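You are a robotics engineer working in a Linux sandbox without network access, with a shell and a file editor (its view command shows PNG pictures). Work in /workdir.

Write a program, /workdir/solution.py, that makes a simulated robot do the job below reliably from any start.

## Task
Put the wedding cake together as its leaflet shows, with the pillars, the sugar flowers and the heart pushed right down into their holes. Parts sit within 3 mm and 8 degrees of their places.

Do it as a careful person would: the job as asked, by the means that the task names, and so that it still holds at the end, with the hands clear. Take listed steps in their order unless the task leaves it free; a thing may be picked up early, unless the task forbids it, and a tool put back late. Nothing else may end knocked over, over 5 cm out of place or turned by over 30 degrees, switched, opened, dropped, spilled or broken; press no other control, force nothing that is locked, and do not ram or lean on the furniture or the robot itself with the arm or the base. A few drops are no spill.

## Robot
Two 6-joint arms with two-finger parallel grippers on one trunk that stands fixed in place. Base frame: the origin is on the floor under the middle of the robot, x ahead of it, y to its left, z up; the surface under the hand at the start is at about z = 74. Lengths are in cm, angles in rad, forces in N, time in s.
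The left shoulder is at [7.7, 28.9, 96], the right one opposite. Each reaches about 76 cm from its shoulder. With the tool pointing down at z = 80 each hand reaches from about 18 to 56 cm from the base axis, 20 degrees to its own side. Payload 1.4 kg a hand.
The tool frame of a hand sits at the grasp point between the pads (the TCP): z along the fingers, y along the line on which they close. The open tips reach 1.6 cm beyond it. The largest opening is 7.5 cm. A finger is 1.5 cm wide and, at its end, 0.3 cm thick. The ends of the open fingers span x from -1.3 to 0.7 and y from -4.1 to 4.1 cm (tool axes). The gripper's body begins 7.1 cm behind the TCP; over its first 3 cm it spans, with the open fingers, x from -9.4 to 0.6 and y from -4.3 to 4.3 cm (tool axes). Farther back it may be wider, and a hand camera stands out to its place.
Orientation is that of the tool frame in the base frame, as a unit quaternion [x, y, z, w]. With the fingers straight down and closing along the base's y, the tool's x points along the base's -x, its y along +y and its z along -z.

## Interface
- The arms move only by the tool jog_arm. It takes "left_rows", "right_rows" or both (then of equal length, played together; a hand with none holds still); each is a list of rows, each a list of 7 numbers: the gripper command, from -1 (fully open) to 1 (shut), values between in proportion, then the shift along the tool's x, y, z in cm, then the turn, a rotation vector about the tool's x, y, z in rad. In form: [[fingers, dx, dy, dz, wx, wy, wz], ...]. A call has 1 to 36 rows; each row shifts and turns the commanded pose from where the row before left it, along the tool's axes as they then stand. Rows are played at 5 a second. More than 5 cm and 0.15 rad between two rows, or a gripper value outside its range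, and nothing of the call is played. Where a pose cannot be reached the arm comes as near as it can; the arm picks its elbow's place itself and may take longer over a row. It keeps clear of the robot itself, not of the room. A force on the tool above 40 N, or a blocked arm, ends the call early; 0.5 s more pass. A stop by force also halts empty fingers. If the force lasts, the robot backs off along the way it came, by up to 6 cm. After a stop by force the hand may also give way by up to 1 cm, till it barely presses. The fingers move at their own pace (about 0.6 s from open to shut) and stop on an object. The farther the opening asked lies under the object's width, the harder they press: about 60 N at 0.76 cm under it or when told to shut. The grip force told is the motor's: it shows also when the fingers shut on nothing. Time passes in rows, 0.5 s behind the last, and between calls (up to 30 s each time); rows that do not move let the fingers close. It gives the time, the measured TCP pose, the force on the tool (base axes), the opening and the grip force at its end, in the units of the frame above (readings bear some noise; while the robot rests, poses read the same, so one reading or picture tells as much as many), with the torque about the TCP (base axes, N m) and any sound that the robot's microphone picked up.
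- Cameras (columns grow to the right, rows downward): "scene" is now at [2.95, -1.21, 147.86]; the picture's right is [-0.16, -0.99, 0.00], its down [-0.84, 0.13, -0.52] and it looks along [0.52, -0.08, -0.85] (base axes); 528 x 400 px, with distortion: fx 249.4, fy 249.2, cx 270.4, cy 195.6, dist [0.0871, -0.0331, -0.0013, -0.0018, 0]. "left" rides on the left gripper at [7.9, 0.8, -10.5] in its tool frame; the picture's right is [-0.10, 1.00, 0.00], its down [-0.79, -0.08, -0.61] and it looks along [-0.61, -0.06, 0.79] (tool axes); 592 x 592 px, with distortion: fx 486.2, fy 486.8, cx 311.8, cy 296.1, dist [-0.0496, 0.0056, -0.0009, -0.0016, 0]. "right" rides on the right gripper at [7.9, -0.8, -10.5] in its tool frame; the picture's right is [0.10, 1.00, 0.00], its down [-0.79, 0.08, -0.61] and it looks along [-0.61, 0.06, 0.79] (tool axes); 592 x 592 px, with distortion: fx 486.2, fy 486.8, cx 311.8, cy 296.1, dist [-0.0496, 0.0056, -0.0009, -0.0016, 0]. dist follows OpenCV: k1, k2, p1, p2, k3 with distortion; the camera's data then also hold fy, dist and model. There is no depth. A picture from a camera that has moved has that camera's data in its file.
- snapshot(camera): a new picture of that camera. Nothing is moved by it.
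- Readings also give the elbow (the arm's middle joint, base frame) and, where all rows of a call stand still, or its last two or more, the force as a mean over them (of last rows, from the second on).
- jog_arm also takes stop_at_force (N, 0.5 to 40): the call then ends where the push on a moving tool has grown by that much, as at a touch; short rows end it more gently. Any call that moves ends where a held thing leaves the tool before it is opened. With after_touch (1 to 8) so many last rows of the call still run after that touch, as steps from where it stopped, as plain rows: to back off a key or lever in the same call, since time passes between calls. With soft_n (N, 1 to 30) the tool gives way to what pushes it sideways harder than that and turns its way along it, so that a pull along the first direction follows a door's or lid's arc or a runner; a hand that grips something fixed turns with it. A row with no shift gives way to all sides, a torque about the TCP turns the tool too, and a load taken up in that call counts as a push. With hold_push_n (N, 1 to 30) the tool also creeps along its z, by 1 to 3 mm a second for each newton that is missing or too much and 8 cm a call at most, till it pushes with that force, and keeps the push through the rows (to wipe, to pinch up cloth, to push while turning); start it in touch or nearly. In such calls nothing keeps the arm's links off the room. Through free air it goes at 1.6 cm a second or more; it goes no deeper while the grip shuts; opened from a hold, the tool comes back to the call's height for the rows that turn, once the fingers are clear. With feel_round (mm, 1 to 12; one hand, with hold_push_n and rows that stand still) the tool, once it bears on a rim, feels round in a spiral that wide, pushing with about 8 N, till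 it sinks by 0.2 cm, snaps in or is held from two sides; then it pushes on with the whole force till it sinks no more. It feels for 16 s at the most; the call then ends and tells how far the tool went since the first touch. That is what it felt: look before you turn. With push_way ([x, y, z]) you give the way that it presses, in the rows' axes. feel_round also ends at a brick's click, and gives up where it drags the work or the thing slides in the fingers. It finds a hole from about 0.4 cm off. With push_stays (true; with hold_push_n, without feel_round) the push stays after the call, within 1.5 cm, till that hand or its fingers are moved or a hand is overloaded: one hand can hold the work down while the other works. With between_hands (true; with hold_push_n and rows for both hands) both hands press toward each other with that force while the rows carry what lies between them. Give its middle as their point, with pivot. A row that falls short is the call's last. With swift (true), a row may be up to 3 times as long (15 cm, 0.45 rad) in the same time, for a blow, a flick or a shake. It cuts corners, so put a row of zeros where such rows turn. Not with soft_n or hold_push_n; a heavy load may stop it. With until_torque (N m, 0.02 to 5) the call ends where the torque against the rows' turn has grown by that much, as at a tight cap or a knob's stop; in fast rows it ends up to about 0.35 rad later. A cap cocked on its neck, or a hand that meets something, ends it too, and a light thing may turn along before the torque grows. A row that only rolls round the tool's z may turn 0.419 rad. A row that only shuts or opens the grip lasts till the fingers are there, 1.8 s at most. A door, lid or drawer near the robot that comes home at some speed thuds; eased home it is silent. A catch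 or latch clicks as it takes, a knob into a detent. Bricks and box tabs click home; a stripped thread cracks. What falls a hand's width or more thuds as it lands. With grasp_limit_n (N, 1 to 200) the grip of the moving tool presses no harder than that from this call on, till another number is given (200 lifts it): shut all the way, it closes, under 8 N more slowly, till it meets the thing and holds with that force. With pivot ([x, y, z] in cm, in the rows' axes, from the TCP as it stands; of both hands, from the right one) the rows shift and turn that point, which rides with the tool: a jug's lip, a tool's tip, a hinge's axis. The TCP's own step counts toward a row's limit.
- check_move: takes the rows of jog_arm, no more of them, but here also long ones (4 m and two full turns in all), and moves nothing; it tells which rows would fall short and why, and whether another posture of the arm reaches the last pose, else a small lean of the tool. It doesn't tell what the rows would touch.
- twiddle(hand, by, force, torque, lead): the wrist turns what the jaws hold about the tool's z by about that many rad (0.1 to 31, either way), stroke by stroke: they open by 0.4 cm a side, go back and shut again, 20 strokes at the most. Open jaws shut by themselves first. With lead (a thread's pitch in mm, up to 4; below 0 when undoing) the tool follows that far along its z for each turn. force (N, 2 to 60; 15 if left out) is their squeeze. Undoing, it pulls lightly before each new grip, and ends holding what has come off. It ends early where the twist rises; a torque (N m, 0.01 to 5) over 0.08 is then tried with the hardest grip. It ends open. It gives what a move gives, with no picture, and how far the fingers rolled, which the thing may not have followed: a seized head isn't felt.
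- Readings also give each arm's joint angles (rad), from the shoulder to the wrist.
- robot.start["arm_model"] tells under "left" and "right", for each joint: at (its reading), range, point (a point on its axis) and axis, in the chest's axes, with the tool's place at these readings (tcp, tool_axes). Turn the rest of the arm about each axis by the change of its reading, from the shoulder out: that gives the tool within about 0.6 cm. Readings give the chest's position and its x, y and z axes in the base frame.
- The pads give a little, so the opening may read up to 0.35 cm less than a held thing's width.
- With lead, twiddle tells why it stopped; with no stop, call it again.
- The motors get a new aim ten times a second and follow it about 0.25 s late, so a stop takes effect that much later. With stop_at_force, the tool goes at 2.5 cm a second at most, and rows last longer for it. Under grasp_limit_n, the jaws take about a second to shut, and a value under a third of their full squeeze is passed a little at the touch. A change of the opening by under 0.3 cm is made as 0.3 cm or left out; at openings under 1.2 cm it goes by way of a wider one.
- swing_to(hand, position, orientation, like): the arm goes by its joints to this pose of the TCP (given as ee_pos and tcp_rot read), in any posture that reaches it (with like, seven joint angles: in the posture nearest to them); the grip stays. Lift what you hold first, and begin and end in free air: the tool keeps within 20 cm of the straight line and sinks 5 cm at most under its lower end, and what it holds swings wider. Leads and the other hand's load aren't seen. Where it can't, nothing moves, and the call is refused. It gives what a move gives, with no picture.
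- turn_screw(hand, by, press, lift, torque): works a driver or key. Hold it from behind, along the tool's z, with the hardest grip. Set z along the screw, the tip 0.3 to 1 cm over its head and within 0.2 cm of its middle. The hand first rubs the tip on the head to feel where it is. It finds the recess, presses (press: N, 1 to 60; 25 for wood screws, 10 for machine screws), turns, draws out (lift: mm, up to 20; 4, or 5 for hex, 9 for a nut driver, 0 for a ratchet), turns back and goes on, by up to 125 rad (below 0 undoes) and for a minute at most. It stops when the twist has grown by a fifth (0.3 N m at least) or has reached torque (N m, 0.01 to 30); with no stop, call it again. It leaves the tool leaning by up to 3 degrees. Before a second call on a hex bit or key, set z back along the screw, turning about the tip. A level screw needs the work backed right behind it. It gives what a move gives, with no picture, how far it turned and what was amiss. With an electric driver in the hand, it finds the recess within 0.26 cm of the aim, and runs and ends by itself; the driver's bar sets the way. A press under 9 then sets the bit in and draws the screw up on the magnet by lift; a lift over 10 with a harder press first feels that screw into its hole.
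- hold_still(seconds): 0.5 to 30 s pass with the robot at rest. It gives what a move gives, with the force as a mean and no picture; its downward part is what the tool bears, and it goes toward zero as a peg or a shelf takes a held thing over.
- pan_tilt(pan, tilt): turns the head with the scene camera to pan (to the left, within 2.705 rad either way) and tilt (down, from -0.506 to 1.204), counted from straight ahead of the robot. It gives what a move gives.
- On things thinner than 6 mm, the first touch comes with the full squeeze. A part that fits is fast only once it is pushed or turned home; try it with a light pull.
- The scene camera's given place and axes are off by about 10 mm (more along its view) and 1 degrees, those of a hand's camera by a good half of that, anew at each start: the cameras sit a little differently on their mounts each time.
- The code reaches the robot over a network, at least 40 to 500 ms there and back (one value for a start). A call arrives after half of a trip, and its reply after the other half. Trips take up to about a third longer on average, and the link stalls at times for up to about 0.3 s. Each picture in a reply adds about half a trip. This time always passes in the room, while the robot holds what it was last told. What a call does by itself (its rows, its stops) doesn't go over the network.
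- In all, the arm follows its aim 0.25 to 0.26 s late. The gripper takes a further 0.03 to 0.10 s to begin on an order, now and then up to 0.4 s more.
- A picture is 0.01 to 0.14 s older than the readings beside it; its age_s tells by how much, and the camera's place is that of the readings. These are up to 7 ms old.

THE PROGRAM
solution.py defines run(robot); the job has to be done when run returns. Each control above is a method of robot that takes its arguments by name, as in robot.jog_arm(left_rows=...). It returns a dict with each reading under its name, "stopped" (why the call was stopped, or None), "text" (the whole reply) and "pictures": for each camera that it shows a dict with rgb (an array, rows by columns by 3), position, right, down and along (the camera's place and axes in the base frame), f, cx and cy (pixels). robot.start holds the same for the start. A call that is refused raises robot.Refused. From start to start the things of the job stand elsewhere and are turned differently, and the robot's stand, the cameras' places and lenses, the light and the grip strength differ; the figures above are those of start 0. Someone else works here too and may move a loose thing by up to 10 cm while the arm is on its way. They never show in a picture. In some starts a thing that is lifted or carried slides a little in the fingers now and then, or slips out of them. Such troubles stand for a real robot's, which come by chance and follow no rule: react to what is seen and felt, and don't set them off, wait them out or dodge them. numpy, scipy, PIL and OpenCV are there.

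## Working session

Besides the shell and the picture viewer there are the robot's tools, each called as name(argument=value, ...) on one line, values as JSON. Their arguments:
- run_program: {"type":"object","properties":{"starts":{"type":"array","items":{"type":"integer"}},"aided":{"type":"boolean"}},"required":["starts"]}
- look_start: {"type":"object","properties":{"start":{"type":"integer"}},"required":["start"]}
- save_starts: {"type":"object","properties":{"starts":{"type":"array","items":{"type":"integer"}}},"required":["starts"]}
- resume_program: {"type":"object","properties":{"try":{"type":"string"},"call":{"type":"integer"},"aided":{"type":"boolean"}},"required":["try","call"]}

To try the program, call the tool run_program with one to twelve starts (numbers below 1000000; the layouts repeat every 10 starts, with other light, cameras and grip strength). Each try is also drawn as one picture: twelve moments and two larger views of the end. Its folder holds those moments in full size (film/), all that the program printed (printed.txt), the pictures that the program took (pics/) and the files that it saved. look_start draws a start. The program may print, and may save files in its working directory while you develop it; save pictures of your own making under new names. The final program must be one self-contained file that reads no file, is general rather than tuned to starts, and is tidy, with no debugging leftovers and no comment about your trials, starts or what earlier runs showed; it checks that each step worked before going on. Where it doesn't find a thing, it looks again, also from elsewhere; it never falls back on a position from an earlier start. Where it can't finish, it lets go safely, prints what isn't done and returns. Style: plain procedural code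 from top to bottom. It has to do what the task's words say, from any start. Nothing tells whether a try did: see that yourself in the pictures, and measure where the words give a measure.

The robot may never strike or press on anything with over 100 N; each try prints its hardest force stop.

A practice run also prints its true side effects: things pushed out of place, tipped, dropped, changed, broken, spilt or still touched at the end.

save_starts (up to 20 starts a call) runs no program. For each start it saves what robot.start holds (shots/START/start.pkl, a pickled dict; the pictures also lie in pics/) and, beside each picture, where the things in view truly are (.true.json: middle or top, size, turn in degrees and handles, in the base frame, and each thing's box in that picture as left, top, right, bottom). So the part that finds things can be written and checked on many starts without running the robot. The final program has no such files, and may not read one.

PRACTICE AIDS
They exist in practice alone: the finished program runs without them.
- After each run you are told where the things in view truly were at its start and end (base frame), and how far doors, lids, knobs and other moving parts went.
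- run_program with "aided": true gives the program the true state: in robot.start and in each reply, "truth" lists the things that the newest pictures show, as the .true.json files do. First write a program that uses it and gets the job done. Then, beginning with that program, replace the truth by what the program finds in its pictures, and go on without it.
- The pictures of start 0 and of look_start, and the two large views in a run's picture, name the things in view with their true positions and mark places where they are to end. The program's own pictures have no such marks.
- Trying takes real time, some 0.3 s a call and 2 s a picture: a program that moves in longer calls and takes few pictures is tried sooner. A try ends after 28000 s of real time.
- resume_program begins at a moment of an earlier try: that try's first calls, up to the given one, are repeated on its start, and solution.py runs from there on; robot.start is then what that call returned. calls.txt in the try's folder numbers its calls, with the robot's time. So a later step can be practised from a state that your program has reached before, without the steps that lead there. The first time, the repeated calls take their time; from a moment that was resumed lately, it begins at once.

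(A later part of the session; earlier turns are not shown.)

```bash
cd /workdir; for d in runs/058_*; do echo == $d; grep -a "^L" $d/log.txt | cut -c1-100; done
```

```text
== runs/058_start50
L 7.90 4.5 0.00/18.1 3.5s BAD dent 0
L 7.90 3.0 0.00/11.6 2.5s 0.00/11.6 0.00/11.6 0.00/11.6 dent -0
L 7 4.5 0.00/11.6 3.7s 0.00/11.6 0.00/11.2 0.00/11.1 dent -0
L 7.90 5.5 0.00/0.1 4.1s 0.00/0.0 0.00/0.0 0.00/0.0 dent -0
L 7.90 4.5 0.00/11.2 3.5s 0.00/11.3 0.00/11.4 0.00/10.9 dent -0
L 7.90 3.0 0.00/0.0 2.5s 0.00/0.1 0.00/0.1 0.00/0.1 dent -2
L 7 4.5 0.00/10.6 3.5s 0.00/11.5 0.00/11.4 0.00/10.8 dent -2
L 7.90 5.5 0.00/0.1 4.1s 0.00/0.0 0.00/0.0 0.00/0.0 dent -2
L 7.90 4.5 0.00/11.2 3.5s 0.00/11.1 0.00/10.8 0.00/11.1 dent -2
L 7.90 3.0 0.00/10.9 2.5s 0.00/11.6 0.00/11.1 0.00/11.5 dent -2
L 7 4.5 0.00/0.1 3.3s 0.00/0.1 0.00/0.1 0.00/0.1 dent -2
L 7.90 5.5 0.06/0.0 4.1s 0.06/0.1 0.06/0.0 0.06/0.1 dent -2
L 7.90 4.6 0.00/0.0 3.5s 0.00/0.2 0.00/0.1 0.00/0.0 dent -2
L 7.90 3.0 0.00/11.6 2.5s 0.00/11.3 0.00/11.3 0.00/11.6 dent -2
L 7 4.5 0.00/11.1 3.5s 0.00/11.8 0.00/11.2 0.00/11.2 dent -2
L 7.90 5.5 0.00/0.0 4.1s 0.00/0.1 0.00/0.1 0.00/0.0 dent -2
L 7.90 4.5 0.00/11.4 3.5s 0.00/11.7 0.00/10.9 0.00/11.5 dent -2
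L 7.90 3.0 0.00/11.7 2.5s 0.00/11.6 0.00/11.5 0.00/10.9 dent -2
L 7 4.5 0.00/11.5 3.5s 0.00/11.2 0.00/11.3 0.00/11.0 dent -2
L 7.90 5.5 0.00/0.1 4.2s 0.00/0.0 0.00/0.1 0.00/0.0 dent -2
== runs/058_start51
L 7.90 4.5 1.06/4.2 3.8s 1.03/4.7 1.02/3.5 1.01/5.4
L 7.90 3.0 1.03/14.7 2.4s 0.98/5.6 0.98/4.2 0.98/4.5
L 7 4.5 1.04/35.1 3.1s 0.98/4.5 0.98/4.1 0.98/4.3 dent 0
L 7.90 5.5 1.12/8.2 3.8s WIDE
L 7.90 4.5 0.98/15.7 3.4s 0.98/5.5 0.98/5.7 0.98/5.3
L 7.90 3.0 0.98/4.6 2.9s 0.98/4.4 0.98/4.5 0.98/5.2
L 7 4.5 1.16/4.8 3.0s WIDE
L 7.90 5.5 0.98/4.8 4.4s 0.98/5.0 0.98/4.7 0.98/4.6
L 7.90 4.5 1.07/17.7 3.0s WIDE
L 7.90 3.0 1.01/35.9 2.3s 0.98/4.7 0.98/4.6 0.98/3.9 dent 0
L 7 4.5 1.16/4.1 3.0s WIDE
L 7.90 5.5 1.02/4.5 4.4s 1.01/4.5 1.00/3.9 1.00/3.9
L 7.90 4.5 1.01/5.2 3.8s 1.00/4.8 0.98/4.4 0.98/4.4
L 7.90 3.0 1.07/17.6 2.0s WIDE
L 7 4.5 1.07/16.6 3.3s WIDE
L 7.90 5.5 1.08/3.8 4.1s WIDE
L 7.90 4.5 1.13/21.2 3.2s WIDE dent -0
L 7.90 3.0 1.08/18.0 2.1s WIDE
L 7 4.5 1.15/5.2 3.0s WIDE
L 7.90 5.5 1.02/4.3 4.4s 1.01/4.0 1.01/3.9 1.00/4.7
== runs/058_start52
L 7.90 4.5 1.17/6.7 3.1s WIDE
L 7.90 3.0 1.17/6.0 2.0s WIDE
L 7 4.5 1.17/6.3 3.0s WIDE
L 7.90 5.5 1.03/4.7 4.4s 1.03/4.0 1.03/3.1 1.03/3.8
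L 7.90 4.5 1.03/4.3 3.7s 1.02/4.3 1.02/3.7 1.02/3.7
L 7.90 3.0 1.05/5.1 2.5s 1.03/3.9 1.03/4.3 1.02/3.6
L 7 4.5 1.03/34.5 3.1s 1.02/4.3 1.00/4.4 1.00/4.0 dent 0
L 7.90 5.5 1.05/5.4 4.4s 1.03/4.0 1.03/3.8 1.03/3.1
L 7.90 4.5 1.03/4.6 3.7s 1.02/3.3 1.02/3.3 1.02/3.8
L 7.90 3.0 1.03/33.7 2.1s 1.02/4.1 1.02/3.6 1.02/3.8 dent -0
L 7 4.5 1.03/3.3 3.8s 1.03/3.5 1.03/3.3 1.03/3.1
L 7.90 5.5 1.06/4.5 4.4s 1.03/3.3 1.03/3.5 1.02/4.9
L 7.90 4.5 1.03/3.8 3.6s 1.02/3.8 1.02/4.0 1.02/3.7
L 7.90 3.0 1.03/33.8 2.1s 1.02/3.9 1.02/3.4 1.02/3.6 dent -0
L 7 4.5 1.19/4.0 3.0s WIDE
L 7.90 5.5 1.06/4.1 4.3s 1.06/3.3 1.03/4.6 1.03/4.0
L 7.90 4.5 0.94/6.5 4.0s 0.94/7.1 0.94/7.7 0.94/7.1
L 7.90 3.0 1.15/6.3 2.0s WIDE
L 7 4.5 1.15/5.7 3.0s WIDE
L 7.90 5.5 0.85/26.6 4.6s BAD dent 4
== runs/058_start53
L 7.90 4.5 1.00/6.9 3.9s 0.97/6.0 0.97/5.9 0.97/6.1
L 7.90 3.0 1.01/30.7 2.3s 1.00/5.9 0.99/5.2 0.99/4.8 dent -0
L 7 4.5 1.17/3.7 3.1s WIDE
L 7.90 5.5 1.01/6.0 4.5s 0.99/5.4 0.99/5.5 0.99/5.6
L 7.90 4.5 1.13/19.3 3.1s WIDE dent -0
L 7.90 3.0 1.05/16.0 2.7s 0.96/6.7 0.96/7.0 0.96/7.1
L 7 4.5 1.16/4.8 3.2s WIDE
L 7.90 5.5 1.00/5.9 4.5s 0.99/5.7 0.99/5.3 0.99/4.8
L 7.90 4.5 1.09/16.9 3.1s WIDE
L 7.90 3.0 1.05/5.4 2.7s 1.03/3.9 1.01/4.1 1.01/3.9
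L 7 4.5 1.01/5.1 4.0s 1.01/4.6 1.01/4.1 1.01/4.8
L 7.90 5.5 1.01/5.5 4.7s 1.01/4.7 1.00/4.6 1.00/4.9
L 7.90 4.5 1.01/7.2 3.4s 0.99/6.1 0.97/6.1 0.97/5.4
L 7.90 3.0 1.12/19.0 2.2s WIDE
L 7 4.5 1.16/4.6 3.1s WIDE
L 7.90 5.5 1.01/6.4 4.5s 1.00/5.7 0.99/5.7 0.99/5.4
L 7.90 4.5 1.08/16.8 3.2s WIDE
L 7.90 3.0 1.09/15.9 2.2s WIDE
L 7 4.5 1.17/4.0 3.2s WIDE
L 7.90 5.5 1.01/5.9 4.5s 1.00/5.4 1.00/5.2 1.00/5.1
== runs/058_start54
L 7.90 4.5 1.15/5.0 3.1s WIDE
L 7.90 3.0 1.01/5.6 2.9s 1.01/5.4 1.01/5.1 1.01/5.6
L 7 4.5 1.15/3.6 3.1s WIDE
L 7.90 5.5 1.04/5.3 4.4s 1.04/4.5 1.01/3.8 1.01/3.9
L 7.90 4.5 1.01/7.0 3.8s 0.97/6.6 0.97/5.9 0.97/6.3
L 7.90 3.0 1.08/16.3 2.1s WIDE
L 7 4.5 1.01/2.8 3.9s 1.01/3.7 1.01/3.9 1.01/3.0
L 7.90 5.5 1.04/6.9 4.4s 1.01/4.7 1.01/5.1 1.01/5.1
L 7.90 4.5 1.08/15.7 3.1s WIDE
L 7.90 3.0 1.01/7.0 3.1s 0.97/6.9 0.97/6.7 0.97/6.2
L 7 4.5 1.15/4.3 3.1s WIDE
L 7.90 5.5 1.04/6.4 4.4s 1.01/5.3 1.01/5.2 1.01/4.6
L 7.90 4.5 1.01/6.6 3.8s 0.97/5.8 0.97/5.9 0.97/6.1
L 7.90 3.0 1.04/15.7 2.7s 0.97/6.7 0.97/6.3 0.97/6.7
L 7 4.5 1.15/4.6 3.1s WIDE
L 7.90 5.5 1.01/8.6 4.5s 0.97/7.6 0.97/7.4 0.97/7.2
L 7.90 4.5 1.15/4.7 3.1s WIDE
L 7.90 3.1 1.01/6.3 2.9s 1.01/5.2 1.01/5.1 1.01/5.1
L 7 4.5 1.04/14.9 3.6s 0.97/5.0 0.97/5.3 0.97/5.3
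L 7.90 5.5 1.04/5.4 4.4s 1.01/4.0 1.01/4.1 1.01/4.4
== runs/058_start55
L 7.90 4.5 0.98/6.3 4.0s 0.98/5.9 0.98/6.2 0.98/5.8
L 7.90 3.0 1.09/21.8 2.0s WIDE dent -0
L 7 4.5 0.98/6.5 3.8s 0.98/6.3 0.98/5.9 0.98/6.9
L 7.90 5.5 0.98/5.4 4.4s 0.99/5.8 0.99/5.6 0.99/6.0
L 7.90 4.5 1.02/3.7 3.6s 1.02/4.6 1.02/4.6 1.02/4.4
L 7.90 3.0 0.96/5.7 2.9s 0.97/6.9 0.97/6.8 0.97/7.1
L 7 4.5 0.93/7.4 3.6s 0.95/8.2 0.95/8.4 0.95/8.3
L 7.90 5.5 1.13/5.4 3.7s WIDE
L 7.90 4.5 0.96/6.1 3.8s 0.97/6.5 0.97/6.2 0.98/6.5
L 7.90 3.0 0.93/42.9 2.7s 0.73/32.1 BAD dent 14
== runs/058_start56
L 7.90 4.5 1.12/10.8 3.1s WIDE
L 7.90 3.0 1.04/18.1 2.0s 0.97/7.1 0.97/7.0 0.97/7.5
L 7 4.5 1.15/3.6 3.1s WIDE
L 7.90 5.5 1.01/4.4 4.3s 1.01/5.2 1.01/5.5 1.01/4.9
L 7.90 4.5 1.01/4.2 3.8s 1.01/4.6 1.01/4.4 1.01/4.6
L 7.90 3.0 0.97/6.2 2.8s 0.97/6.8 0.97/6.7 0.97/6.4
L 7 4.5 0.83/26.0 3.6s BAD dent 7
== runs/058_start57
L 7.90 4.5 1.01/5.0 3.9s 1.01/4.7 1.01/4.6 1.01/4.8
L 7.90 3.0 1.08/18.1 2.1s WIDE
L 7 4.5 0.98/6.2 3.8s 0.98/5.9 0.98/6.3 0.98/5.6
L 7.90 5.5 1.15/8.4 3.8s WIDE
L 7.90 4.5 0.98/6.4 4.0s 0.98/6.2 0.98/5.8 0.98/5.8
L 7.90 3.0 1.01/17.0 2.8s 0.98/6.2 0.98/6.4 0.98/6.6
L 7 4.5 1.15/5.7 3.2s WIDE
L 7.90 5.5 1.01/5.1 4.5s 1.01/5.9 1.01/5.1 1.01/4.9
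L 7.90 4.5 1.01/5.6 4.1s 1.01/5.2 1.01/4.7 1.01/4.5
L 7.90 3.0 0.94/7.2 3.0s 0.94/7.3 0.94/7.1 0.94/7.4
L 7 4.4 0.98/3.5 3.7s 1.01/4.5 1.01/4.9 1.01/4.7
L 7.90 5.5 1.01/5.6 4.5s 1.01/4.3 1.01/4.7 1.01/4.9
L 7.90 4.5 1.05/4.4 3.7s 1.05/3.1 1.01/4.6 1.01/3.9
L 7.90 3.0 0.98/6.6 2.9s 0.98/6.0 0.98/6.2 0.98/6.6
L 7 4.5 1.01/10.9 3.3s 1.01/5.3 0.98/5.5 0.98/5.3
L 7.90 5.5 0.98/4.7 4.6s 1.01/4.5 1.01/4.4 1.01/4.6
L 7.90 4.5 1.05/18.2 3.2s 1.01/4.0 1.01/4.1 1.01/4.5
L 7.90 3.0 1.01/3.2 3.0s 1.01/3.5 1.01/4.0 1.01/4.4
L 7 4.5 1.05/18.5 3.1s 1.01/3.7 1.01/4.1 1.01/3.9
L 7.90 5.4 0.98/6.0 4.6s 0.98/5.5 0.98/5.7 0.98/5.7
```

```bash
cd /workdir; for f in dev/e3[6-9].py dev/e4[01].py; do echo "## $f"; cat $f | cut -c1-220; done; ls runs | sed 's/_start.*//' | uniq -c | tail -22 | tr '\n' ' '
```

```text
## dev/e36.py
def run(robot):
    w = fresh(robot); seat = w.seats[13]; thing = loose(w, MIDDLE_TIER)[0]; merits = seat_merits(w, seat)
    arm = plan_fetch(w, [thing], merits).arm; thing = inspect(w, arm, thing); plan = plan_fetch(w, [thing], merits); rot = plan.rot; arm = plan.arm
    checkpoint(w, 13)
    gf = lambda: (arm.gap, w.reply[arm.name + '_grip_force'])
    def see():
        v = keep(look(w, arm), 'dent'); t = held(arm) if arm.load else thing; fr = frame_of(t)
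        local = Record(**dict(vars(v), pos=(v.pos - t.foot) @ fr, rot=fr.T @ v.rot))
        _, P, W = holes_on_level(local, 6.7); P = P[(norm(P[:, :2]) < 5.5) & (np.abs(np.log(W / .6)) < .6)]
        return [float(norm(a - b)) for a, b in combinations(P, 2)], dev_truth(w, t)[1:4]
    def wait(t): take_readings(w, w.robot.hold_still(seconds=t)); return gf()
    arm.grip = 1 - 2.6 / 3.75; travel(w, arm, joints_for(arm, grip_point(thing) - rot @ PINCH - 4.5 * rot[:, 2], rot))
    for limits in ((4,), (5,), (6,), (5, 7), (5, 9)):
        slide(w, arm, grip_point(thing) - rot @ PINCH - 2 * rot[:, 2], rot, .25)
        v = look(w, arm); s = hole_shift(v, thing.foot + BUD_HOLES @ frame_of(thing).T, .6, 1.2)
        if s is not None: r = unit(grip_point(thing) - v.pos); thing.foot = thing.foot - (s - r * s[2] / r[2])
        slide(w, arm, grip_point(thing) - rot @ PINCH, rot, .25); miss = nudge(w, arm, PINCH, grip_point(thing), .1, .15, 3)
        say('LIM', limits, 'shift', s, 'miss', miss, see()); r = []
        for l in limits: set_opening(w, arm, 0, l); r += [gf(), wait(1.5)]
        frame = rot.T @ frame_of(thing); pinch = (grip_point(thing) - arm.pos) @ arm.rot * [1, 0, 1]
        arm.load = Record(kind=MIDDLE_TIER, foot=pinch - thing.grip * frame[:, 2], frame=frame, widths=thing.widths); p0, r0 = arm.pos, arm.rot
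        say('  shut', r, see()); arm.weight = 4.; slide(w, arm, p0 + 1.5 * UP, r0, .25); a = see(); say('  lift', gf(), arm.pos[2] - p0[2], a)
        if isinstance(a[1], tuple) and a[1][0][2] > -.7 and arm.gap > .5:
            for k in range(3):
                slide(w, arm, p0 + [-4, 0, 5], rotation(.17 * np.cross(UP, r0[:, 1])) @ r0, .5); wait(8); slide(w, arm, p0 + [0, 0, 3], r0, .5)
            say('  held', gf(), see())
        slide(w, arm, p0 + .1 * UP, r0, .2); thing.foot[:2] = held(arm).foot[:2]; arm.load, arm.weight = None, 0.; set_opening(w, arm, 2.6); wait(2); say('  open', see())
    slide(w, arm, arm.pos - 5 * rot[:, 2], rot, .3); park(w, arm)
    arm = w.arms['right']; arm.grip = 0.
    if abs(w.cake[1] + 5) < 1.5:
        for lean, roll in ((0, 0), (.5, 0), (.7, 0), (.85, 0), (1., 0), (1., .3), (1., -.3), (1.3, 0)):
            R = leaning(HEADINGS, lean, roll); best = None
            for spot in free_spots(w, 3.):
                low = min((np.array([x, y, z]) @ R[0][2]) for x, z in ((-9.4, -7.1), (-.5, 1.6)) for y in (-4.3, 4.3) for y in [y if x < -1 else y / 2.3])
                P = np.tile(spot + (2.5 - low) * UP, (36, 1)); sc = rate(w, arm, P, R, ((0, 0, 3.75), (-1.2, 0, 3.75)))
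                if best is None or sc.max() > best[0]: best = sc.max(), P[0], R[sc.argmax()]
            if best[0] < 0 or not travel(w, arm, joints_for(arm, best[1], best[2])): say('none', lean); continue
            out = []
            for d in (1, 2, 3, 4):
                slide(w, arm, best[1] - d * UP, best[2], .15, True)
                c = [float((arm.pos + arm.rot @ p)[2] - 74) for p in ([-.5, 1.9, 1.6], [-.5, -1.9, 1.6], [-9.4, 4.3, -7.1], [-9.4, -4.3, -7.1])]
                out.append((min(c[:2]), min(c[2:]), float(arm.force[2])))
            say('PALM', lean, roll, best[1][:2], out); slide(w, arm, best[1] + UP, best[2], .3)
## dev/e37.py
def run(robot):
    w = fresh(robot); seat = w.seats[13]; thing = loose(w, MIDDLE_TIER)[0]; merits = seat_merits(w, seat)
    LL = pickle.load(open('/workdir/dev/layouts.pkl', 'rb')); lay = int(np.argmin([norm(l['cake'][:2] - w.cake[:2]) + norm([f for n, f, a, y in l['things'] if n == 'middle tier'][0] - thing.foot) for l in LL]))
    stop_at = (2, 4, 6, 8, 10, 12, 14, 16, 18, 20)[lay] / 100; limit = 200 if lay % 2 else 7.5
    say('LAYOUT', lay, stop_at, limit)
    for _ in range(4):
        arm = plan_fetch(w, [thing], merits).arm; seen = inspect(w, arm, thing)
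        if not seen: find_again(w, MIDDLE_TIER, middle_of(thing)); thing = loose(w, MIDDLE_TIER)[0]; continue
        thing = seen; plan = plan_fetch(w, [thing], merits); rot = plan.rot; arm = plan.arm; park(w, other_arm(w, arm))
        arm.grip = 1 - 2.6 / 3.75; travel(w, arm, joints_for(arm, grip_point(thing) - rot @ PINCH - 4.5 * rot[:, 2], rot))
        if match(look(w, arm), thing, 1.0)[1] > .25: break
    for back in (2., 0.):
        v = keep(look(w, arm), 'last', thing=dev_thing(thing)); s = tier_shift(v, thing); say('  shift', s, 'match', match(v, thing, 1.)[0])
        if s is not None: thing.foot = thing.foot + s
        slide(w, arm, grip_point(thing) - rot @ PINCH - back * rot[:, 2], rot, .25)
    say('miss', nudge(w, arm, PINCH, grip_point(thing), .1, .15, 3)); checkpoint(w, 13)
    gf = lambda: (arm.gap, w.reply[arm.name + '_grip_force'])
    def see():
        v = keep(look(w, arm), 'dent'); S = dark_spots(v); t = held(arm) if arm.load else thing
        H = t.foot + BUD_HOLES @ frame_of(t).T; H = H[np.argsort(norm(H - v.pos))[:2]]; P = project(v, H)
        got = [S[norm(S[:, :2] - p).argmin(), :2] for p in P] if len(S) else P * 0
        return float(norm(got[0] - got[1]) / norm(P[0] - P[1]))
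    def wait(t): take_readings(w, w.robot.hold_still(seconds=t)); return gf()
    def z(): return [t['centre'][2] for t in DEV.truth if t['name'] == 'middle cake tier'][0]
    s0 = see(); z0 = z(); say('start', s0, z0); goal = grip_point(thing)
    for c in (1.1, 1.0, .93, .86, .8, .74, .68, .62, .56, .5, .42, .34):
        set_opening(w, arm, c, limit); r = [gf(), wait(.5), wait(.5), wait(2)]; s1 = see(); out = []
        if r[-1][1] > 3.2:
            frame = rot.T @ frame_of(thing); pinch = (goal - arm.pos) @ arm.rot * [1, 0, 1]; p0 = arm.pos
            arm.load = Record(kind=MIDDLE_TIER, foot=pinch - thing.grip * frame[:, 2], frame=frame, widths=thing.widths); arm.weight = 4.
            slide(w, arm, p0 + 1.3 * UP, rot, .25); see(); out = ['up', gf(), z() - z0 - (arm.pos - p0)[2]]; wait(6); out += ['later', 100 * (1 - see() / s0), gf(), z() - z0 - (arm.pos - p0)[2]]
            slide(w, arm, arm.pos - (z() - z0 - .1) * UP, rot, .15); arm.load, arm.weight = None, 0.
        set_opening(w, arm, 2.2, 200)
        if out: nudge(w, arm, PINCH, goal, .15, .15, 3)
        wait(3); dent = 1 - see() / s0
        say('C', c, r, 's', 100 * (1 - s1 / s0), out, 'dent', 100 * dent)
        if dent > stop_at: break
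    set_opening(w, arm, 2.8, 200); slide(w, arm, arm.pos - 5 * rot[:, 2], rot, .3); park(w, arm)
## dev/e38.py
def to_dowel(w):
    thing = loose(w, MIDDLE_TIER)[0]; merits = seat_merits(w, w.seats[13])
    for _ in range(4):
        arm = plan_fetch(w, [thing], merits).arm; seen = inspect(w, arm, thing)
        if not seen: find_again(w, MIDDLE_TIER, middle_of(thing)); thing = loose(w, MIDDLE_TIER)[0]; continue
        thing = seen; plan = plan_fetch(w, [thing], merits); rot = plan.rot; arm = plan.arm; park(w, other_arm(w, arm))
        arm.grip = 1 - 2.6 / 3.75; travel(w, arm, joints_for(arm, grip_point(thing) - rot @ PINCH - 4.5 * rot[:, 2], rot))
        if match(look(w, arm), thing, 1.0)[1] > .25: break
    for back in (2., 0.):
        s = tier_shift(look(w, arm), thing)
        if s is not None: thing.foot = thing.foot + s
        slide(w, arm, grip_point(thing) - rot @ PINCH - back * rot[:, 2], rot, .25)
    nudge(w, arm, PINCH, grip_point(thing), .1, .15, 3)
    return arm, thing, rot
def spacing(w, arm, t):
    v = look(w, arm); H = t.foot + BUD_HOLES @ frame_of(t).T; H = H[np.argsort(norm(H - v.pos))[:2]]
    got = [find_hole(v, h, .6, 1.2) for h in H]
    return np.nan if any(g is None for g in got) else float(norm(got[0] - got[1]) / 7.794)
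def run(robot):
    w = restart(robot, '047', 13); arm, thing, rot = to_dowel(w)
    gf = lambda: '%.2f/%.1f' % (arm.gap, w.reply[arm.name + '_grip_force'])
    def wait(t): take_readings(w, w.robot.hold_still(seconds=t)); return gf()
    def order(c, limit=200): take_readings(w, w.robot.jog_arm(**{arm.name + '_rows': [[1 - c / 3.75, 0, 0, 0, 0, 0, 0]]}, grasp_limit_n=limit)); return gf()
    s0 = spacing(w, arm, thing); dent = 0
    for c in (.97, .95, .93, .91, .89, .89, .87, .87, .85, .85, .82, .79, .76):
        r = [order(c + .34), wait(1), '|', order(c), wait(.5), wait(.5), wait(2)]; s1 = spacing(w, arm, thing)
        order(2.4); wait(2); dent = 1 - spacing(w, arm, thing) / s0
        say('C', c, *r, 's', 100 * (1 - s1 / s0), 'dent', 100 * dent)
        if dent > .2: break
    arm.grip = 1 - 2.8 / 3.75; slide(w, arm, arm.pos - 5 * rot[:, 2], rot, .3)
## dev/e39.py
def outer(v):
    g = cv2.GaussianBlur(v.rgb.astype(np.float32).mean(2), (0, 0), .7)
    c = project(v, v.tool_pos + v.tool_rot @ [.5, 0, .9]); r, x = int(c[1]), int(c[0]); line = g[r - 1:r + 2, x - 90:x + 91].mean(0)
    lv = (np.percentile(line, 85) * .35 + line.min() * .65); d = np.flatnonzero(line < lv)
    a, b = d[0], d[-1]
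    if a == 0 or b == 180: return np.nan
    return (b + (lv - line[b]) / (line[b + 1] - line[b]) - a + (lv - line[a]) / (line[a - 1] - line[a])) * norm(v.tool_pos + v.tool_rot @ [.5, 0, .9] - v.pos) / v.matrix[0, 0]
def run(robot):
    w = restart(robot, '047', 13); arm, thing, rot = to_dowel(w); sg = [1]
    gf = lambda: '%.2f/%.1f' % (arm.gap, w.reply[arm.name + '_grip_force'])
    def wait(t): take_readings(w, w.robot.hold_still(seconds=t)); return gf()
    def order(c, limit=200):
        sg[0] *= -1; take_readings(w, w.robot.jog_arm(**{arm.name + '_rows': [[1 - c / 3.75, .06 * sg[0], 0, 0, 0, 0, 0]]}, grasp_limit_n=limit)); return gf()
    H = thing.foot + BUD_HOLES @ frame_of(thing).T; H = H[np.argsort(norm(H - arm.pos - arm.rot @ arm.cam_pos))[:2]]
    def sp(v):
        got = [find_hole(v, h, .6, 1.3) for h in H]
        return np.nan if any(g is None for g in got) else float(norm(got[0] - got[1]))
    order(1.5); wait(1); v = look(w, arm); off = outer(v) - arm.gap; s0 = sp(v); dent = 0
    for a, c, L in ((3.0, 0, 5), (2.9, 0, 5), (2.8, 0, 5), (1.6, .9, 200), (2.9, 0, 10), (1.6, .85, 200), (1.6, .7, 200)):
        order(a); wait(2); t0 = w.reply['time_s']; c = c and c - 1.2 * dent
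        r = order(c, L); t1 = w.reply['time_s']; V = [look(w, arm) for _ in range(16)]; r2 = wait(.5); t2 = w.reply['time_s']
        say('T', a, c, L, 'first', t1 - t0, r, 'last', t2 - t0, r2, wait(2)); say('  gap', np.array([outer(v) - off for v in V])); say('  s  ', ' '.join('%3.0f' % (100 - 100 * sp(v) / s0) for v in V))
        order(2.4); wait(2); d = 1 - sp(look(w, arm)) / s0; say('  dent', 100 * d); dent = d if d == d else dent
    arm.grip = 1 - 2.8 / 3.75; slide(w, arm, arm.pos - 5 * rot[:, 2], rot, .3)
## dev/e40.py
def run(robot):
    w = restart(robot, '047', 13); arm, thing, rot = to_dowel(w)
    gf = lambda: '%.2f/%.1f' % (arm.gap, w.reply[arm.name + '_grip_force'])
    def wait(t): take_readings(w, w.robot.hold_still(seconds=t)); return gf()
    def order(c, limit=200): take_readings(w, w.robot.jog_arm(**{arm.name + '_rows': [[1 - c / 3.75, 0, 0, 0, 0, 0, 0]]}, grasp_limit_n=limit)); return gf()
    s0 = spacing(w, arm, thing); rnd = np.random.default_rng(int(abs(w.cake[1]) * 1000))
    for i in range(21):
        a, L = 1.5 + .05 * (i * 8 % 21), (1, 2, 3)[i % 3] if i < 18 else 4
        order(a); wait(1.); g = arm.gap; t0 = w.reply['time_s']
        r = [order(0, L), '%.1f' % (w.reply['time_s'] - t0), wait(.5), wait(.5), wait(.5), wait(3)]
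        order(2.6); wait(2); dent = 1 - spacing(w, arm, thing) / s0
        say('L', L, g, *r, 'dent %.0f' % (100 * dent))
        if not dent < .08: break
    arm.grip = 1 - 2.8 / 3.75; slide(w, arm, arm.pos - 5 * rot[:, 2], rot, .3)
## dev/e41.py
def run(robot):
    w = restart(robot, '047', 13); arm, thing, rot = to_dowel(w)
    gf = lambda: '%.2f/%.1f' % (arm.gap, arm.squeeze)
    s0 = spacing(w, arm, thing); dent = 0
    say('keys', list(w.robot.snapshot(camera='left').keys()), list(w.robot.check_move(left_rows=[[0, 0, 0, 0, 0, 0, 0]]).keys()) if 0 else '')
    for i in range(18):
        a, L = ((2.95, 5), (1.78, 5), (1.78, 4))[i % 3]
        set_opening(w, arm, a - 1.2 * max(dent, 0)); wait(w, 1.0); g = arm.gap
        set_opening(w, arm, 0, grasp_limit_n=L); r = [gf()]; F = [0, arm.squeeze]; g1 = arm.gap
        while len(F) < 7:
            if arm.squeeze > 13 and (arm.gap < 0.9 or F[-2] > 13): r.append('BAD'); break
            if len(F) > 2 and max(F[-2:]) < 13 and arm.gap < g1 + .05 and g1 < 1.11: break
            if max(F) < 13 and 1.04 < arm.gap < g1 - .055: r.append('risky'); break
            if len(F) > 3 and max(F[-2:]) < 13 and arm.gap < 1.03: break
            wait(w, .5); F.append(arm.squeeze); r.append(gf())
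        if max(F) > 13 or arm.gap < .96:
            set_opening(w, arm, 2.6); wait(w, 2); d = 1 - spacing(w, arm, thing) / s0; r.append('dent %.0f' % (100 * d)); dent = d if d == d and d > .02 else dent
        say('L', L, g, *r)
        if dent > .12: break
    arm.grip = 1 - 2.8 / 3.75; slide(w, arm, arm.pos - 5 * rot[:, 2], rot, .3)
      1 037       1 038       1 039       1 040       1 041       1 042       1 043       1 044      10 045       4 046      10 047       3 048       4 049       3 050       6 051      10 052       8 053       4 054       6 055      10 056       5 057       8 058 
```

```bash
cd /workdir; for d in runs/048_* runs/047_start5[1357]; do echo == $d; grep -a -E "^(C|LAYOUT)" $d/log.txt | cut -c1-170; done
```

```text
== runs/048_start54
== runs/048_start55
== runs/048_start59
== runs/047_start51
LAYOUT 1 0.04 200
C 1.10 ((1.15 0.10) (1.15 0.20) (1.14 0.20) (1.14 0.40)) s 7.94 () dent 7.96
== runs/047_start53
LAYOUT 3 0.08 200
C 1.10 ((1.10 0.00) (1.10 0.10) (1.10 0.20) (1.10 0.10)) s 11.13 () dent 11.30
== runs/047_start55
LAYOUT 5 0.12 200
C 1.10 ((1.12 0.20) (1.12 0.30) (1.11 0.10) (1.11 0.10)) s 10.45 () dent 10.41
C 1.00 ((1.02 1.20) (1.02 0.90) (1.02 0.80) (1.02 1.00)) s 12.64 () dent 10.37
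C 0.93 ((0.97 7.60) (0.92 4.80) (0.91 4.10) (0.91 3.80)) s 20.19 (up (0.91 4.30) 0.12 later 20.27 (0.91 3.50) 0.03) dent 10.66
C 0.86 ((0.95 8.50) (0.89 5.30) (0.89 4.70) (0.88 4.80)) s 21.38 (up (0.88 4.50) -0.04 later 20.90 (0.88 4.80) 0.01) dent 2.83
C 0.80 ((0.84 27.00) (0.89 6.60) (0.87 5.30) (0.87 5.20)) s 15.41 (up (0.87 5.00) 0.08 later 15.37 (0.87 5.40) 0.01) dent -3.38
C 0.74 ((0.82 9.50) (0.77 6.70) (0.77 6.80) (0.76 6.50)) s 10.44 (up (0.76 6.30) -0.00 later 10.51 (0.76 6.20) 0.05) dent -7.89
C 0.68 ((0.73 0.00) (0.73 0.10) (0.73 0.00) (0.73 0.00)) s -7.74 () dent -7.86
C 0.62 ((0.65 0.10) (0.65 0.10) (0.65 0.10) (0.65 0.10)) s -7.94 () dent -7.84
C 0.56 ((0.49 0.00) (0.49 0.10) (0.49 0.10) (0.49 0.10)) s -7.90 () dent -7.93
C 0.50 ((0.40 0.00) (0.40 0.00) (0.40 0.00) (0.40 0.00)) s -7.93 () dent -8.18
C 0.42 ((0.41 0.10) (0.41 0.10) (0.41 0.00) (0.41 0.00)) s -7.92 () dent -8.19
C 0.34 ((0.42 0.00) (0.42 0.10) (0.42 0.10) (0.42 0.10)) s -8.26 () dent -8.35
== runs/047_start57
LAYOUT 7 0.16 200
C 1.10 ((1.15 0.10) (1.15 0.60) (1.15 0.10) (1.15 0.10)) s 10.01 () dent 9.82
C 1.00 ((1.01 0.90) (1.01 1.20) (1.01 0.90) (1.01 0.90)) s 15.05 () dent 11.66
C 0.93 ((0.98 7.40) (0.91 4.80) (0.91 4.50) (0.91 3.70)) s 23.19 (up (0.91 3.80) 0.10 later 23.16 (0.91 3.20) 0.10) dent 12.56
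C 0.86 ((0.98 10.50) (0.91 5.80) (0.88 4.80) (0.88 4.70)) s -35.28 (up (0.88 5.10) -0.17 later 100.00 (0.88 3.70) -0.26) dent 100.00
```

```bash
cd /workdir; for d in runs/049_* runs/047_start5[0246]; do echo == $d; grep -a -E "^(C|LAYOUT|T )" $d/log.txt | head -7| cut -c1-150; done; for d in runs/048_*; do head -c 600 $d/log.txt; done
```

```text
== runs/049_start51
C 0.97 1.33/0.2 1.33/0.0 | 1.01/15.1 0.97/49.6 0.98/0.6 1.00/1.1 s 11.25 dent 8.51
C 0.95 1.30/0.0 1.30/0.2 | 1.18/4.6 0.94/1.3 0.94/1.7 0.94/0.9 s 14.69 dent 10.53
C 0.93 1.24/0.1 1.24/0.0 | 0.98/5.6 0.95/4.1 0.94/2.8 0.92/2.0 s 15.75 dent 10.54
C 0.91 1.22/0.1 1.22/0.1 | 0.95/6.0 0.91/4.0 0.89/3.6 0.89/2.6 s 17.06 dent 10.53
C 0.89 1.19/0.2 1.19/0.1 | 0.86/52.7 0.90/0.6 0.91/1.6 0.91/1.7 s 16.37 dent 12.02
C 0.89 1.21/0.0 1.21/0.0 | 0.94/6.8 0.90/4.0 0.88/3.5 0.86/3.0 s 18.14 dent 12.01
C 0.87 1.18/0.0 1.18/0.0 | 0.70/45.4 0.86/1.8 0.86/2.3 0.86/1.9 s 18.35 dent 13.70
== runs/049_start54
C 0.97 1.37/0.0 1.37/0.1 | 1.12/10.8 1.04/5.7 1.01/4.7 1.01/4.5 s 13.26 dent -0.04
C 0.95 1.30/0.6 1.30/0.0 | 1.01/36.3 1.01/3.7 1.01/3.2 1.01/3.5 s 12.70 dent 0.46
C 0.93 1.22/0.0 1.22/0.0 | 1.04/17.4 1.04/2.7 1.26/0.1 0.97/1.0 s 17.26 dent 13.25
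C 0.91 1.26/0.1 1.26/0.1 | 0.97/4.1 0.97/2.2 0.94/1.7 0.94/1.4 s 17.82 dent 12.76
C 0.89 1.22/0.1 1.22/0.1 | 1.01/5.5 0.94/3.1 0.94/2.0 0.94/1.8 s 19.03 dent 12.75
C 0.89 1.22/0.1 1.22/0.0 | 0.97/6.4 0.94/4.0 0.90/3.1 0.90/2.7 s 20.68 dent 12.94
C 0.87 1.19/0.0 1.19/0.0 | 0.94/7.0 0.90/3.8 0.86/4.0 0.86/3.6 s 23.14 dent 13.17
== runs/049_start55
C 0.97 1.32/0.0 1.32/0.1 | 1.29/0.1 1.01/3.1 1.01/3.1 1.01/2.2 s 10.95 dent 3.64
C 0.95 1.31/0.0 1.31/0.1 | 0.98/21.5 0.97/0.1 0.97/0.6 0.97/0.1 s 16.25 dent 16.38
C 0.93 1.27/0.1 1.27/0.0 | 0.93/0.0 0.93/0.0 0.93/0.1 0.93/0.0 s 16.22 dent 16.31
C 0.91 1.23/0.1 1.23/0.0 | 0.90/1.9 0.89/1.3 0.89/1.1 0.89/1.4 s 18.96 dent 16.25
C 0.89 1.19/0.0 1.19/0.0 | 0.93/0.1 0.93/0.1 0.93/0.1 0.93/0.1 s 16.27 dent 16.26
C 0.89 1.24/0.1 1.24/0.0 | 0.92/1.8 0.90/1.4 0.90/0.8 0.89/1.1 s 18.54 dent 16.23
C 0.87 1.19/0.1 1.19/0.1 | 0.89/6.1 0.84/3.4 0.82/2.8 0.82/2.3 s 10.22 dent 16.23
== runs/049_start59
C 0.97 1.36/0.0 1.36/0.0 | 1.07/8.9 1.01/4.9 0.99/4.8 0.99/3.9 s 12.62 dent 0.17
C 0.95 1.30/0.0 1.30/0.0 | 1.04/19.7 1.30/0.0 0.83/57.3 1.02/0.0 s 22.78 dent 22.78
== runs/047_start50
LAYOUT 0 0.02 7.50
CRASH Traceback (most recent call last):
== runs/047_start52
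LAYOUT 2 0.06 7.50
C 1.10 ((1.19 6.90) (1.12 3.90) (1.09 2.30) (1.09 1.60)) s 8.56 () dent 0.32
C 1.00 ((1.11 16.80) (1.03 2.20) (1.05 2.40) (1.05 2.90)) s 11.03 () dent 0.50
C 0.93 ((1.02 2.40) (1.03 3.30) (1.03 3.20) (1.03 2.80)) s 12.19 () dent 0.49
C 0.86 ((1.06 4.80) (1.05 3.40) (1.03 3.30) (1.03 3.00)) s 11.78 () dent 0.59
C 0.80 ((1.03 3.90) (1.03 3.30) (1.03 3.20) (1.03 3.70)) s 12.64 (up (1.03 3.40) -0.81 later 18.44 (0.99 3.90) -0.86) dent 5.88
C 0.74 ((1.05 36.40) (1.00 4.50) (1.00 3.50) (0.99 4.10)) s 17.93 (up (1.00 4.60) -0.22 later 18.62 (0.99 3.50) -0.94) dent 6.24
== runs/047_start54
LAYOUT 4 0.10 7.50
C 1.10 ((1.76 0.00) (0.90 42.40) (1.12 0.00) (1.12 0.10)) s 8.23 () dent 8.34
C 1.00 ((1.04 9.00) (0.97 4.90) (0.94 3.90) (0.94 4.00)) s 20.97 (up (0.94 3.40) 0.19 later 21.10 (0.94 3.50) 0.09) dent 5.88
C 0.93 ((1.04 9.10) (0.97 4.90) (0.94 4.30) (0.94 3.40)) s 17.77 (up (0.94 3.80) 0.16 later 17.83 (0.94 2.70) 0.16) dent 5.33
C 0.86 ((1.04 9.40) (0.94 5.50) (0.94 4.00) (0.90 3.30)) s 17.53 (up (0.94 3.50) -0.38 later 18.29 (0.90 3.30) -0.81) dent 5.12
C 0.80 ((1.22 0.00) (0.97 6.30) (0.94 4.40) (0.90 5.70)) s 19.91 (up (0.86 4.90) 0.06 later 20.26 (0.86 4.20) 0.02) dent 5.85
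C 0.74 ((1.01 12.70) (0.90 4.90) (0.90 4.40) (0.90 4.40)) s 19.57 (up (0.86 4.20) -0.02 later 19.40 (0.86 3.90) 0.04) dent 4.61
== runs/047_start56
LAYOUT 6 0.14 7.50
C 1.10 ((1.76 0.10) (0.83 41.40) (1.12 0.10) (1.12 0.20)) s 100.00 () dent 10.19
C 1.00 ((0.97 48.00) (1.01 0.00) (1.01 0.80) (1.01 0.30)) s 14.21 () dent 11.83
C 0.93 ((1.22 0.00) (0.94 5.70) (0.90 4.10) (0.86 3.80)) s 21.16 (up (0.86 3.00) -0.14 later 20.76 (0.86 3.70) -0.07) dent 9.68
C 0.86 ((0.94 10.10) (0.86 6.30) (0.86 5.80) (0.86 5.20)) s 20.77 (up (0.86 5.00) 0.11 later 20.46 (0.86 5.20) 0.11) dent 8.84
C 0.80 ((1.15 0.10) (1.12 3.30) (0.83 6.60) (0.83 6.00)) s 21.89 (up (0.83 5.70) 0.05 later 22.02 (0.83 5.60) -0.01) dent 7.69
C 0.74 ((1.22 0.00) (0.94 4.00) (0.83 8.70) (0.79 6.80)) s 20.27 (up (0.79 6.80) -0.15 later 20.65 (0.79 6.80) -0.07) dent 6.40
check None None ['stopped', 'text', 'every row is in reach', 'truth', 'pictures']
check None None ['stopped', 'text', 'every row is in reach', 'truth', 'pictures']
snap None None ['stopped', 'text', 'taken', 'truth', 'pictures']
snap None None ['stopped', 'text', 'taken', 'truth', 'pictures']
200 7.5 7.49 -> 1.1 0.9:1.12/0 end 4.6
200 2.6 2.59 -> 1.1 1.4:1.12/0 end 5.1
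200 2.2 2.2 -> 0.9 1.4:1.01/0 end 5.1
200 1.5 1.48 -> 0.9 1.4:0.97/0 end 5.1
200 0.9 0.97 -> 0.8 1.4:0.76/0 end 5.0
200 2.6 2.56 -> 2.45 0.9:2.56/0 end 4.6
200 2.6 2.56 -> 0 1.4:0.00/40 end 5.1
7.5 7.5 7.49 -> 1.1 1.4:5.72/0 2.7check None None ['stopped', 'text', 'every row is in reach', 'truth', 'pictures']
check None None ['stopped', 'text', 'every row is in reach', 'truth', 'pictures']
snap None None ['stopped', 'text', 'taken', 'truth', 'pictures']
snap None None ['stopped', 'text', 'taken', 'truth', 'pictures']
200 7.5 7.5 -> 1.1 1.4:1.12/0 end 4.9
200 2.6 2.62 -> 1.1 1.5:1.12/0 end 5.0
200 2.2 2.22 -> 0.9 0.9:0.85/0 end 4.4
200 1.5 1.55 -> 0.9 1.4:0.89/0 end 5.0
200 0.9 0.89 -> 0.8 0.9:0.89/0 end 4.4
200 2.6 2.58 -> 2.45 0.9:2.58/0 end 4.4
200 2.6 2.58 -> 0 1.4:0.00/46 end 5.0
7.5 7.5 7.5 -> 1.1 1.4:6.20/0 2.5:check None None ['stopped', 'text', 'every row is in reach', 'truth', 'pictures']
check None None ['stopped', 'text', 'every row is in reach', 'truth', 'pictures']
snap None None ['stopped', 'text', 'taken', 'truth', 'pictures']
snap None None ['stopped', 'text', 'taken', 'truth', 'pictures']
200 7.5 7.5 -> 1.1 1.4:1.09/0 end 4.8
200 2.6 2.59 -> 1.1 1.3:1.09/0 end 4.8
200 2.2 2.19 -> 0.9 1.4:0.99/0 end 4.8
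200 1.5 1.49 -> 0.9 0.9:0.98/0 end 4.4
200 0.9 0.98 -> 0.8 0.9:0.98/0 end 4.3
200 2.6 2.58 -> 2.45 0.8:2.58/0 end 4.3
200 2.6 2.58 -> 0 1.4:0.00/44 end 4.8
7.5 7.5 7.5 -> 1.1 1.3:5.73/0 2.5:
```

```bash
cd /workdir; for d in runs/05[567]_*; do echo == $d $(grep -a -E "^  pinch " $d/log.txt | cut -c8-60 | tr '\n' '|'); done | cut -c1-330
```

```text
== runs/055_start50
== runs/055_start51
== runs/055_start54
== runs/055_start55
== runs/055_start56
== runs/055_start59
== runs/056_start50 0.99/16.1 0.96/6.7 0.96/7.3 0.96/7.1 0.96/7.2|
== runs/056_start51 0.98/7.0 0.96/5.7 0.96/5.2 0.96/5.1 0.96/5.7|
== runs/056_start52 1.06/3.7 1.05/4.4 1.03/3.8 1.00/4.3 1.00/4.4| 1.02/6.3 1.00/4.8 0.99/4.4 0.99/4.3 0.99/4.7| 0.97/7.1 0.96/6.4 0.96/6.7 0.96/6.5 0.96/6.1|
== runs/056_start53 1.00/7.5 0.97/6.2 0.97/6.0 0.97/6.5 0.97/6.0|
== runs/056_start54 1.15/13.2 0.97/7.4 0.97/7.4 0.97/6.9 0.97/6.8|
== runs/056_start55 0.95/43.7 0.95/8.2 0.95/7.8 0.95/7.3 0.95/8.0|
== runs/056_start56 0.97/6.0 0.97/6.8 0.97/7.1 0.97/6.9 0.97/6.6|
== runs/056_start57 1.15/5.2 0.94/40.9 0.73/29.4| 0.94/5.9 0.73/28.5| 0.80/45.6| 0.77/27.2| 0.84/47.7| 0.73/29.5| 0.73/49.3| 0.88/4.9 0.66/28.8| 0.91/18.7 0.66/41.2| 0.66/29.9| 0.80/9.2 0.73/5.8 0.73/4.8 0.63/7.7 0.63/8.7|
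== runs/056_start58 1.15/5.4 0.97/16.3 0.94/7.4 0.95/7.3 0.95/7.1|
== runs/056_start59 1.15/4.5 0.98/3.0 0.98/5.3 0.98/5.6 0.98/6.0|
== runs/057_start50 0.81/29.8| 0.93/10.0 0.87/5.6 0.84/5.7 0.84/5.3 0.84/4.9|
== runs/057_start51 1.16/4.9 hangs| 1.06/5.1 hangs| 0.98/6.5 0.97/6.0 0.97/5.8 0.97/5.9 0.97/5.2|
== runs/057_start53 0.99/6.8 0.97/6.0 0.97/5.9 0.97/6.6 0.97/5.9|
== runs/057_start57 1.01/5.2 1.01/5.1 1.01/4.4 1.01/5.0 1.01/3.6| 1.12/7.0 hangs| 0.98/6.0 0.98/5.7 0.98/5.6 0.98/5.5 0.98/5.7|
== runs/057_start59 1.06/36.2 1.02/3.9 1.01/3.6 1.01/3.7 1.01/4.0| 1.02/6.2 0.99/4.5 0.99/4.7 0.99/4.8 0.99/5.4|
```

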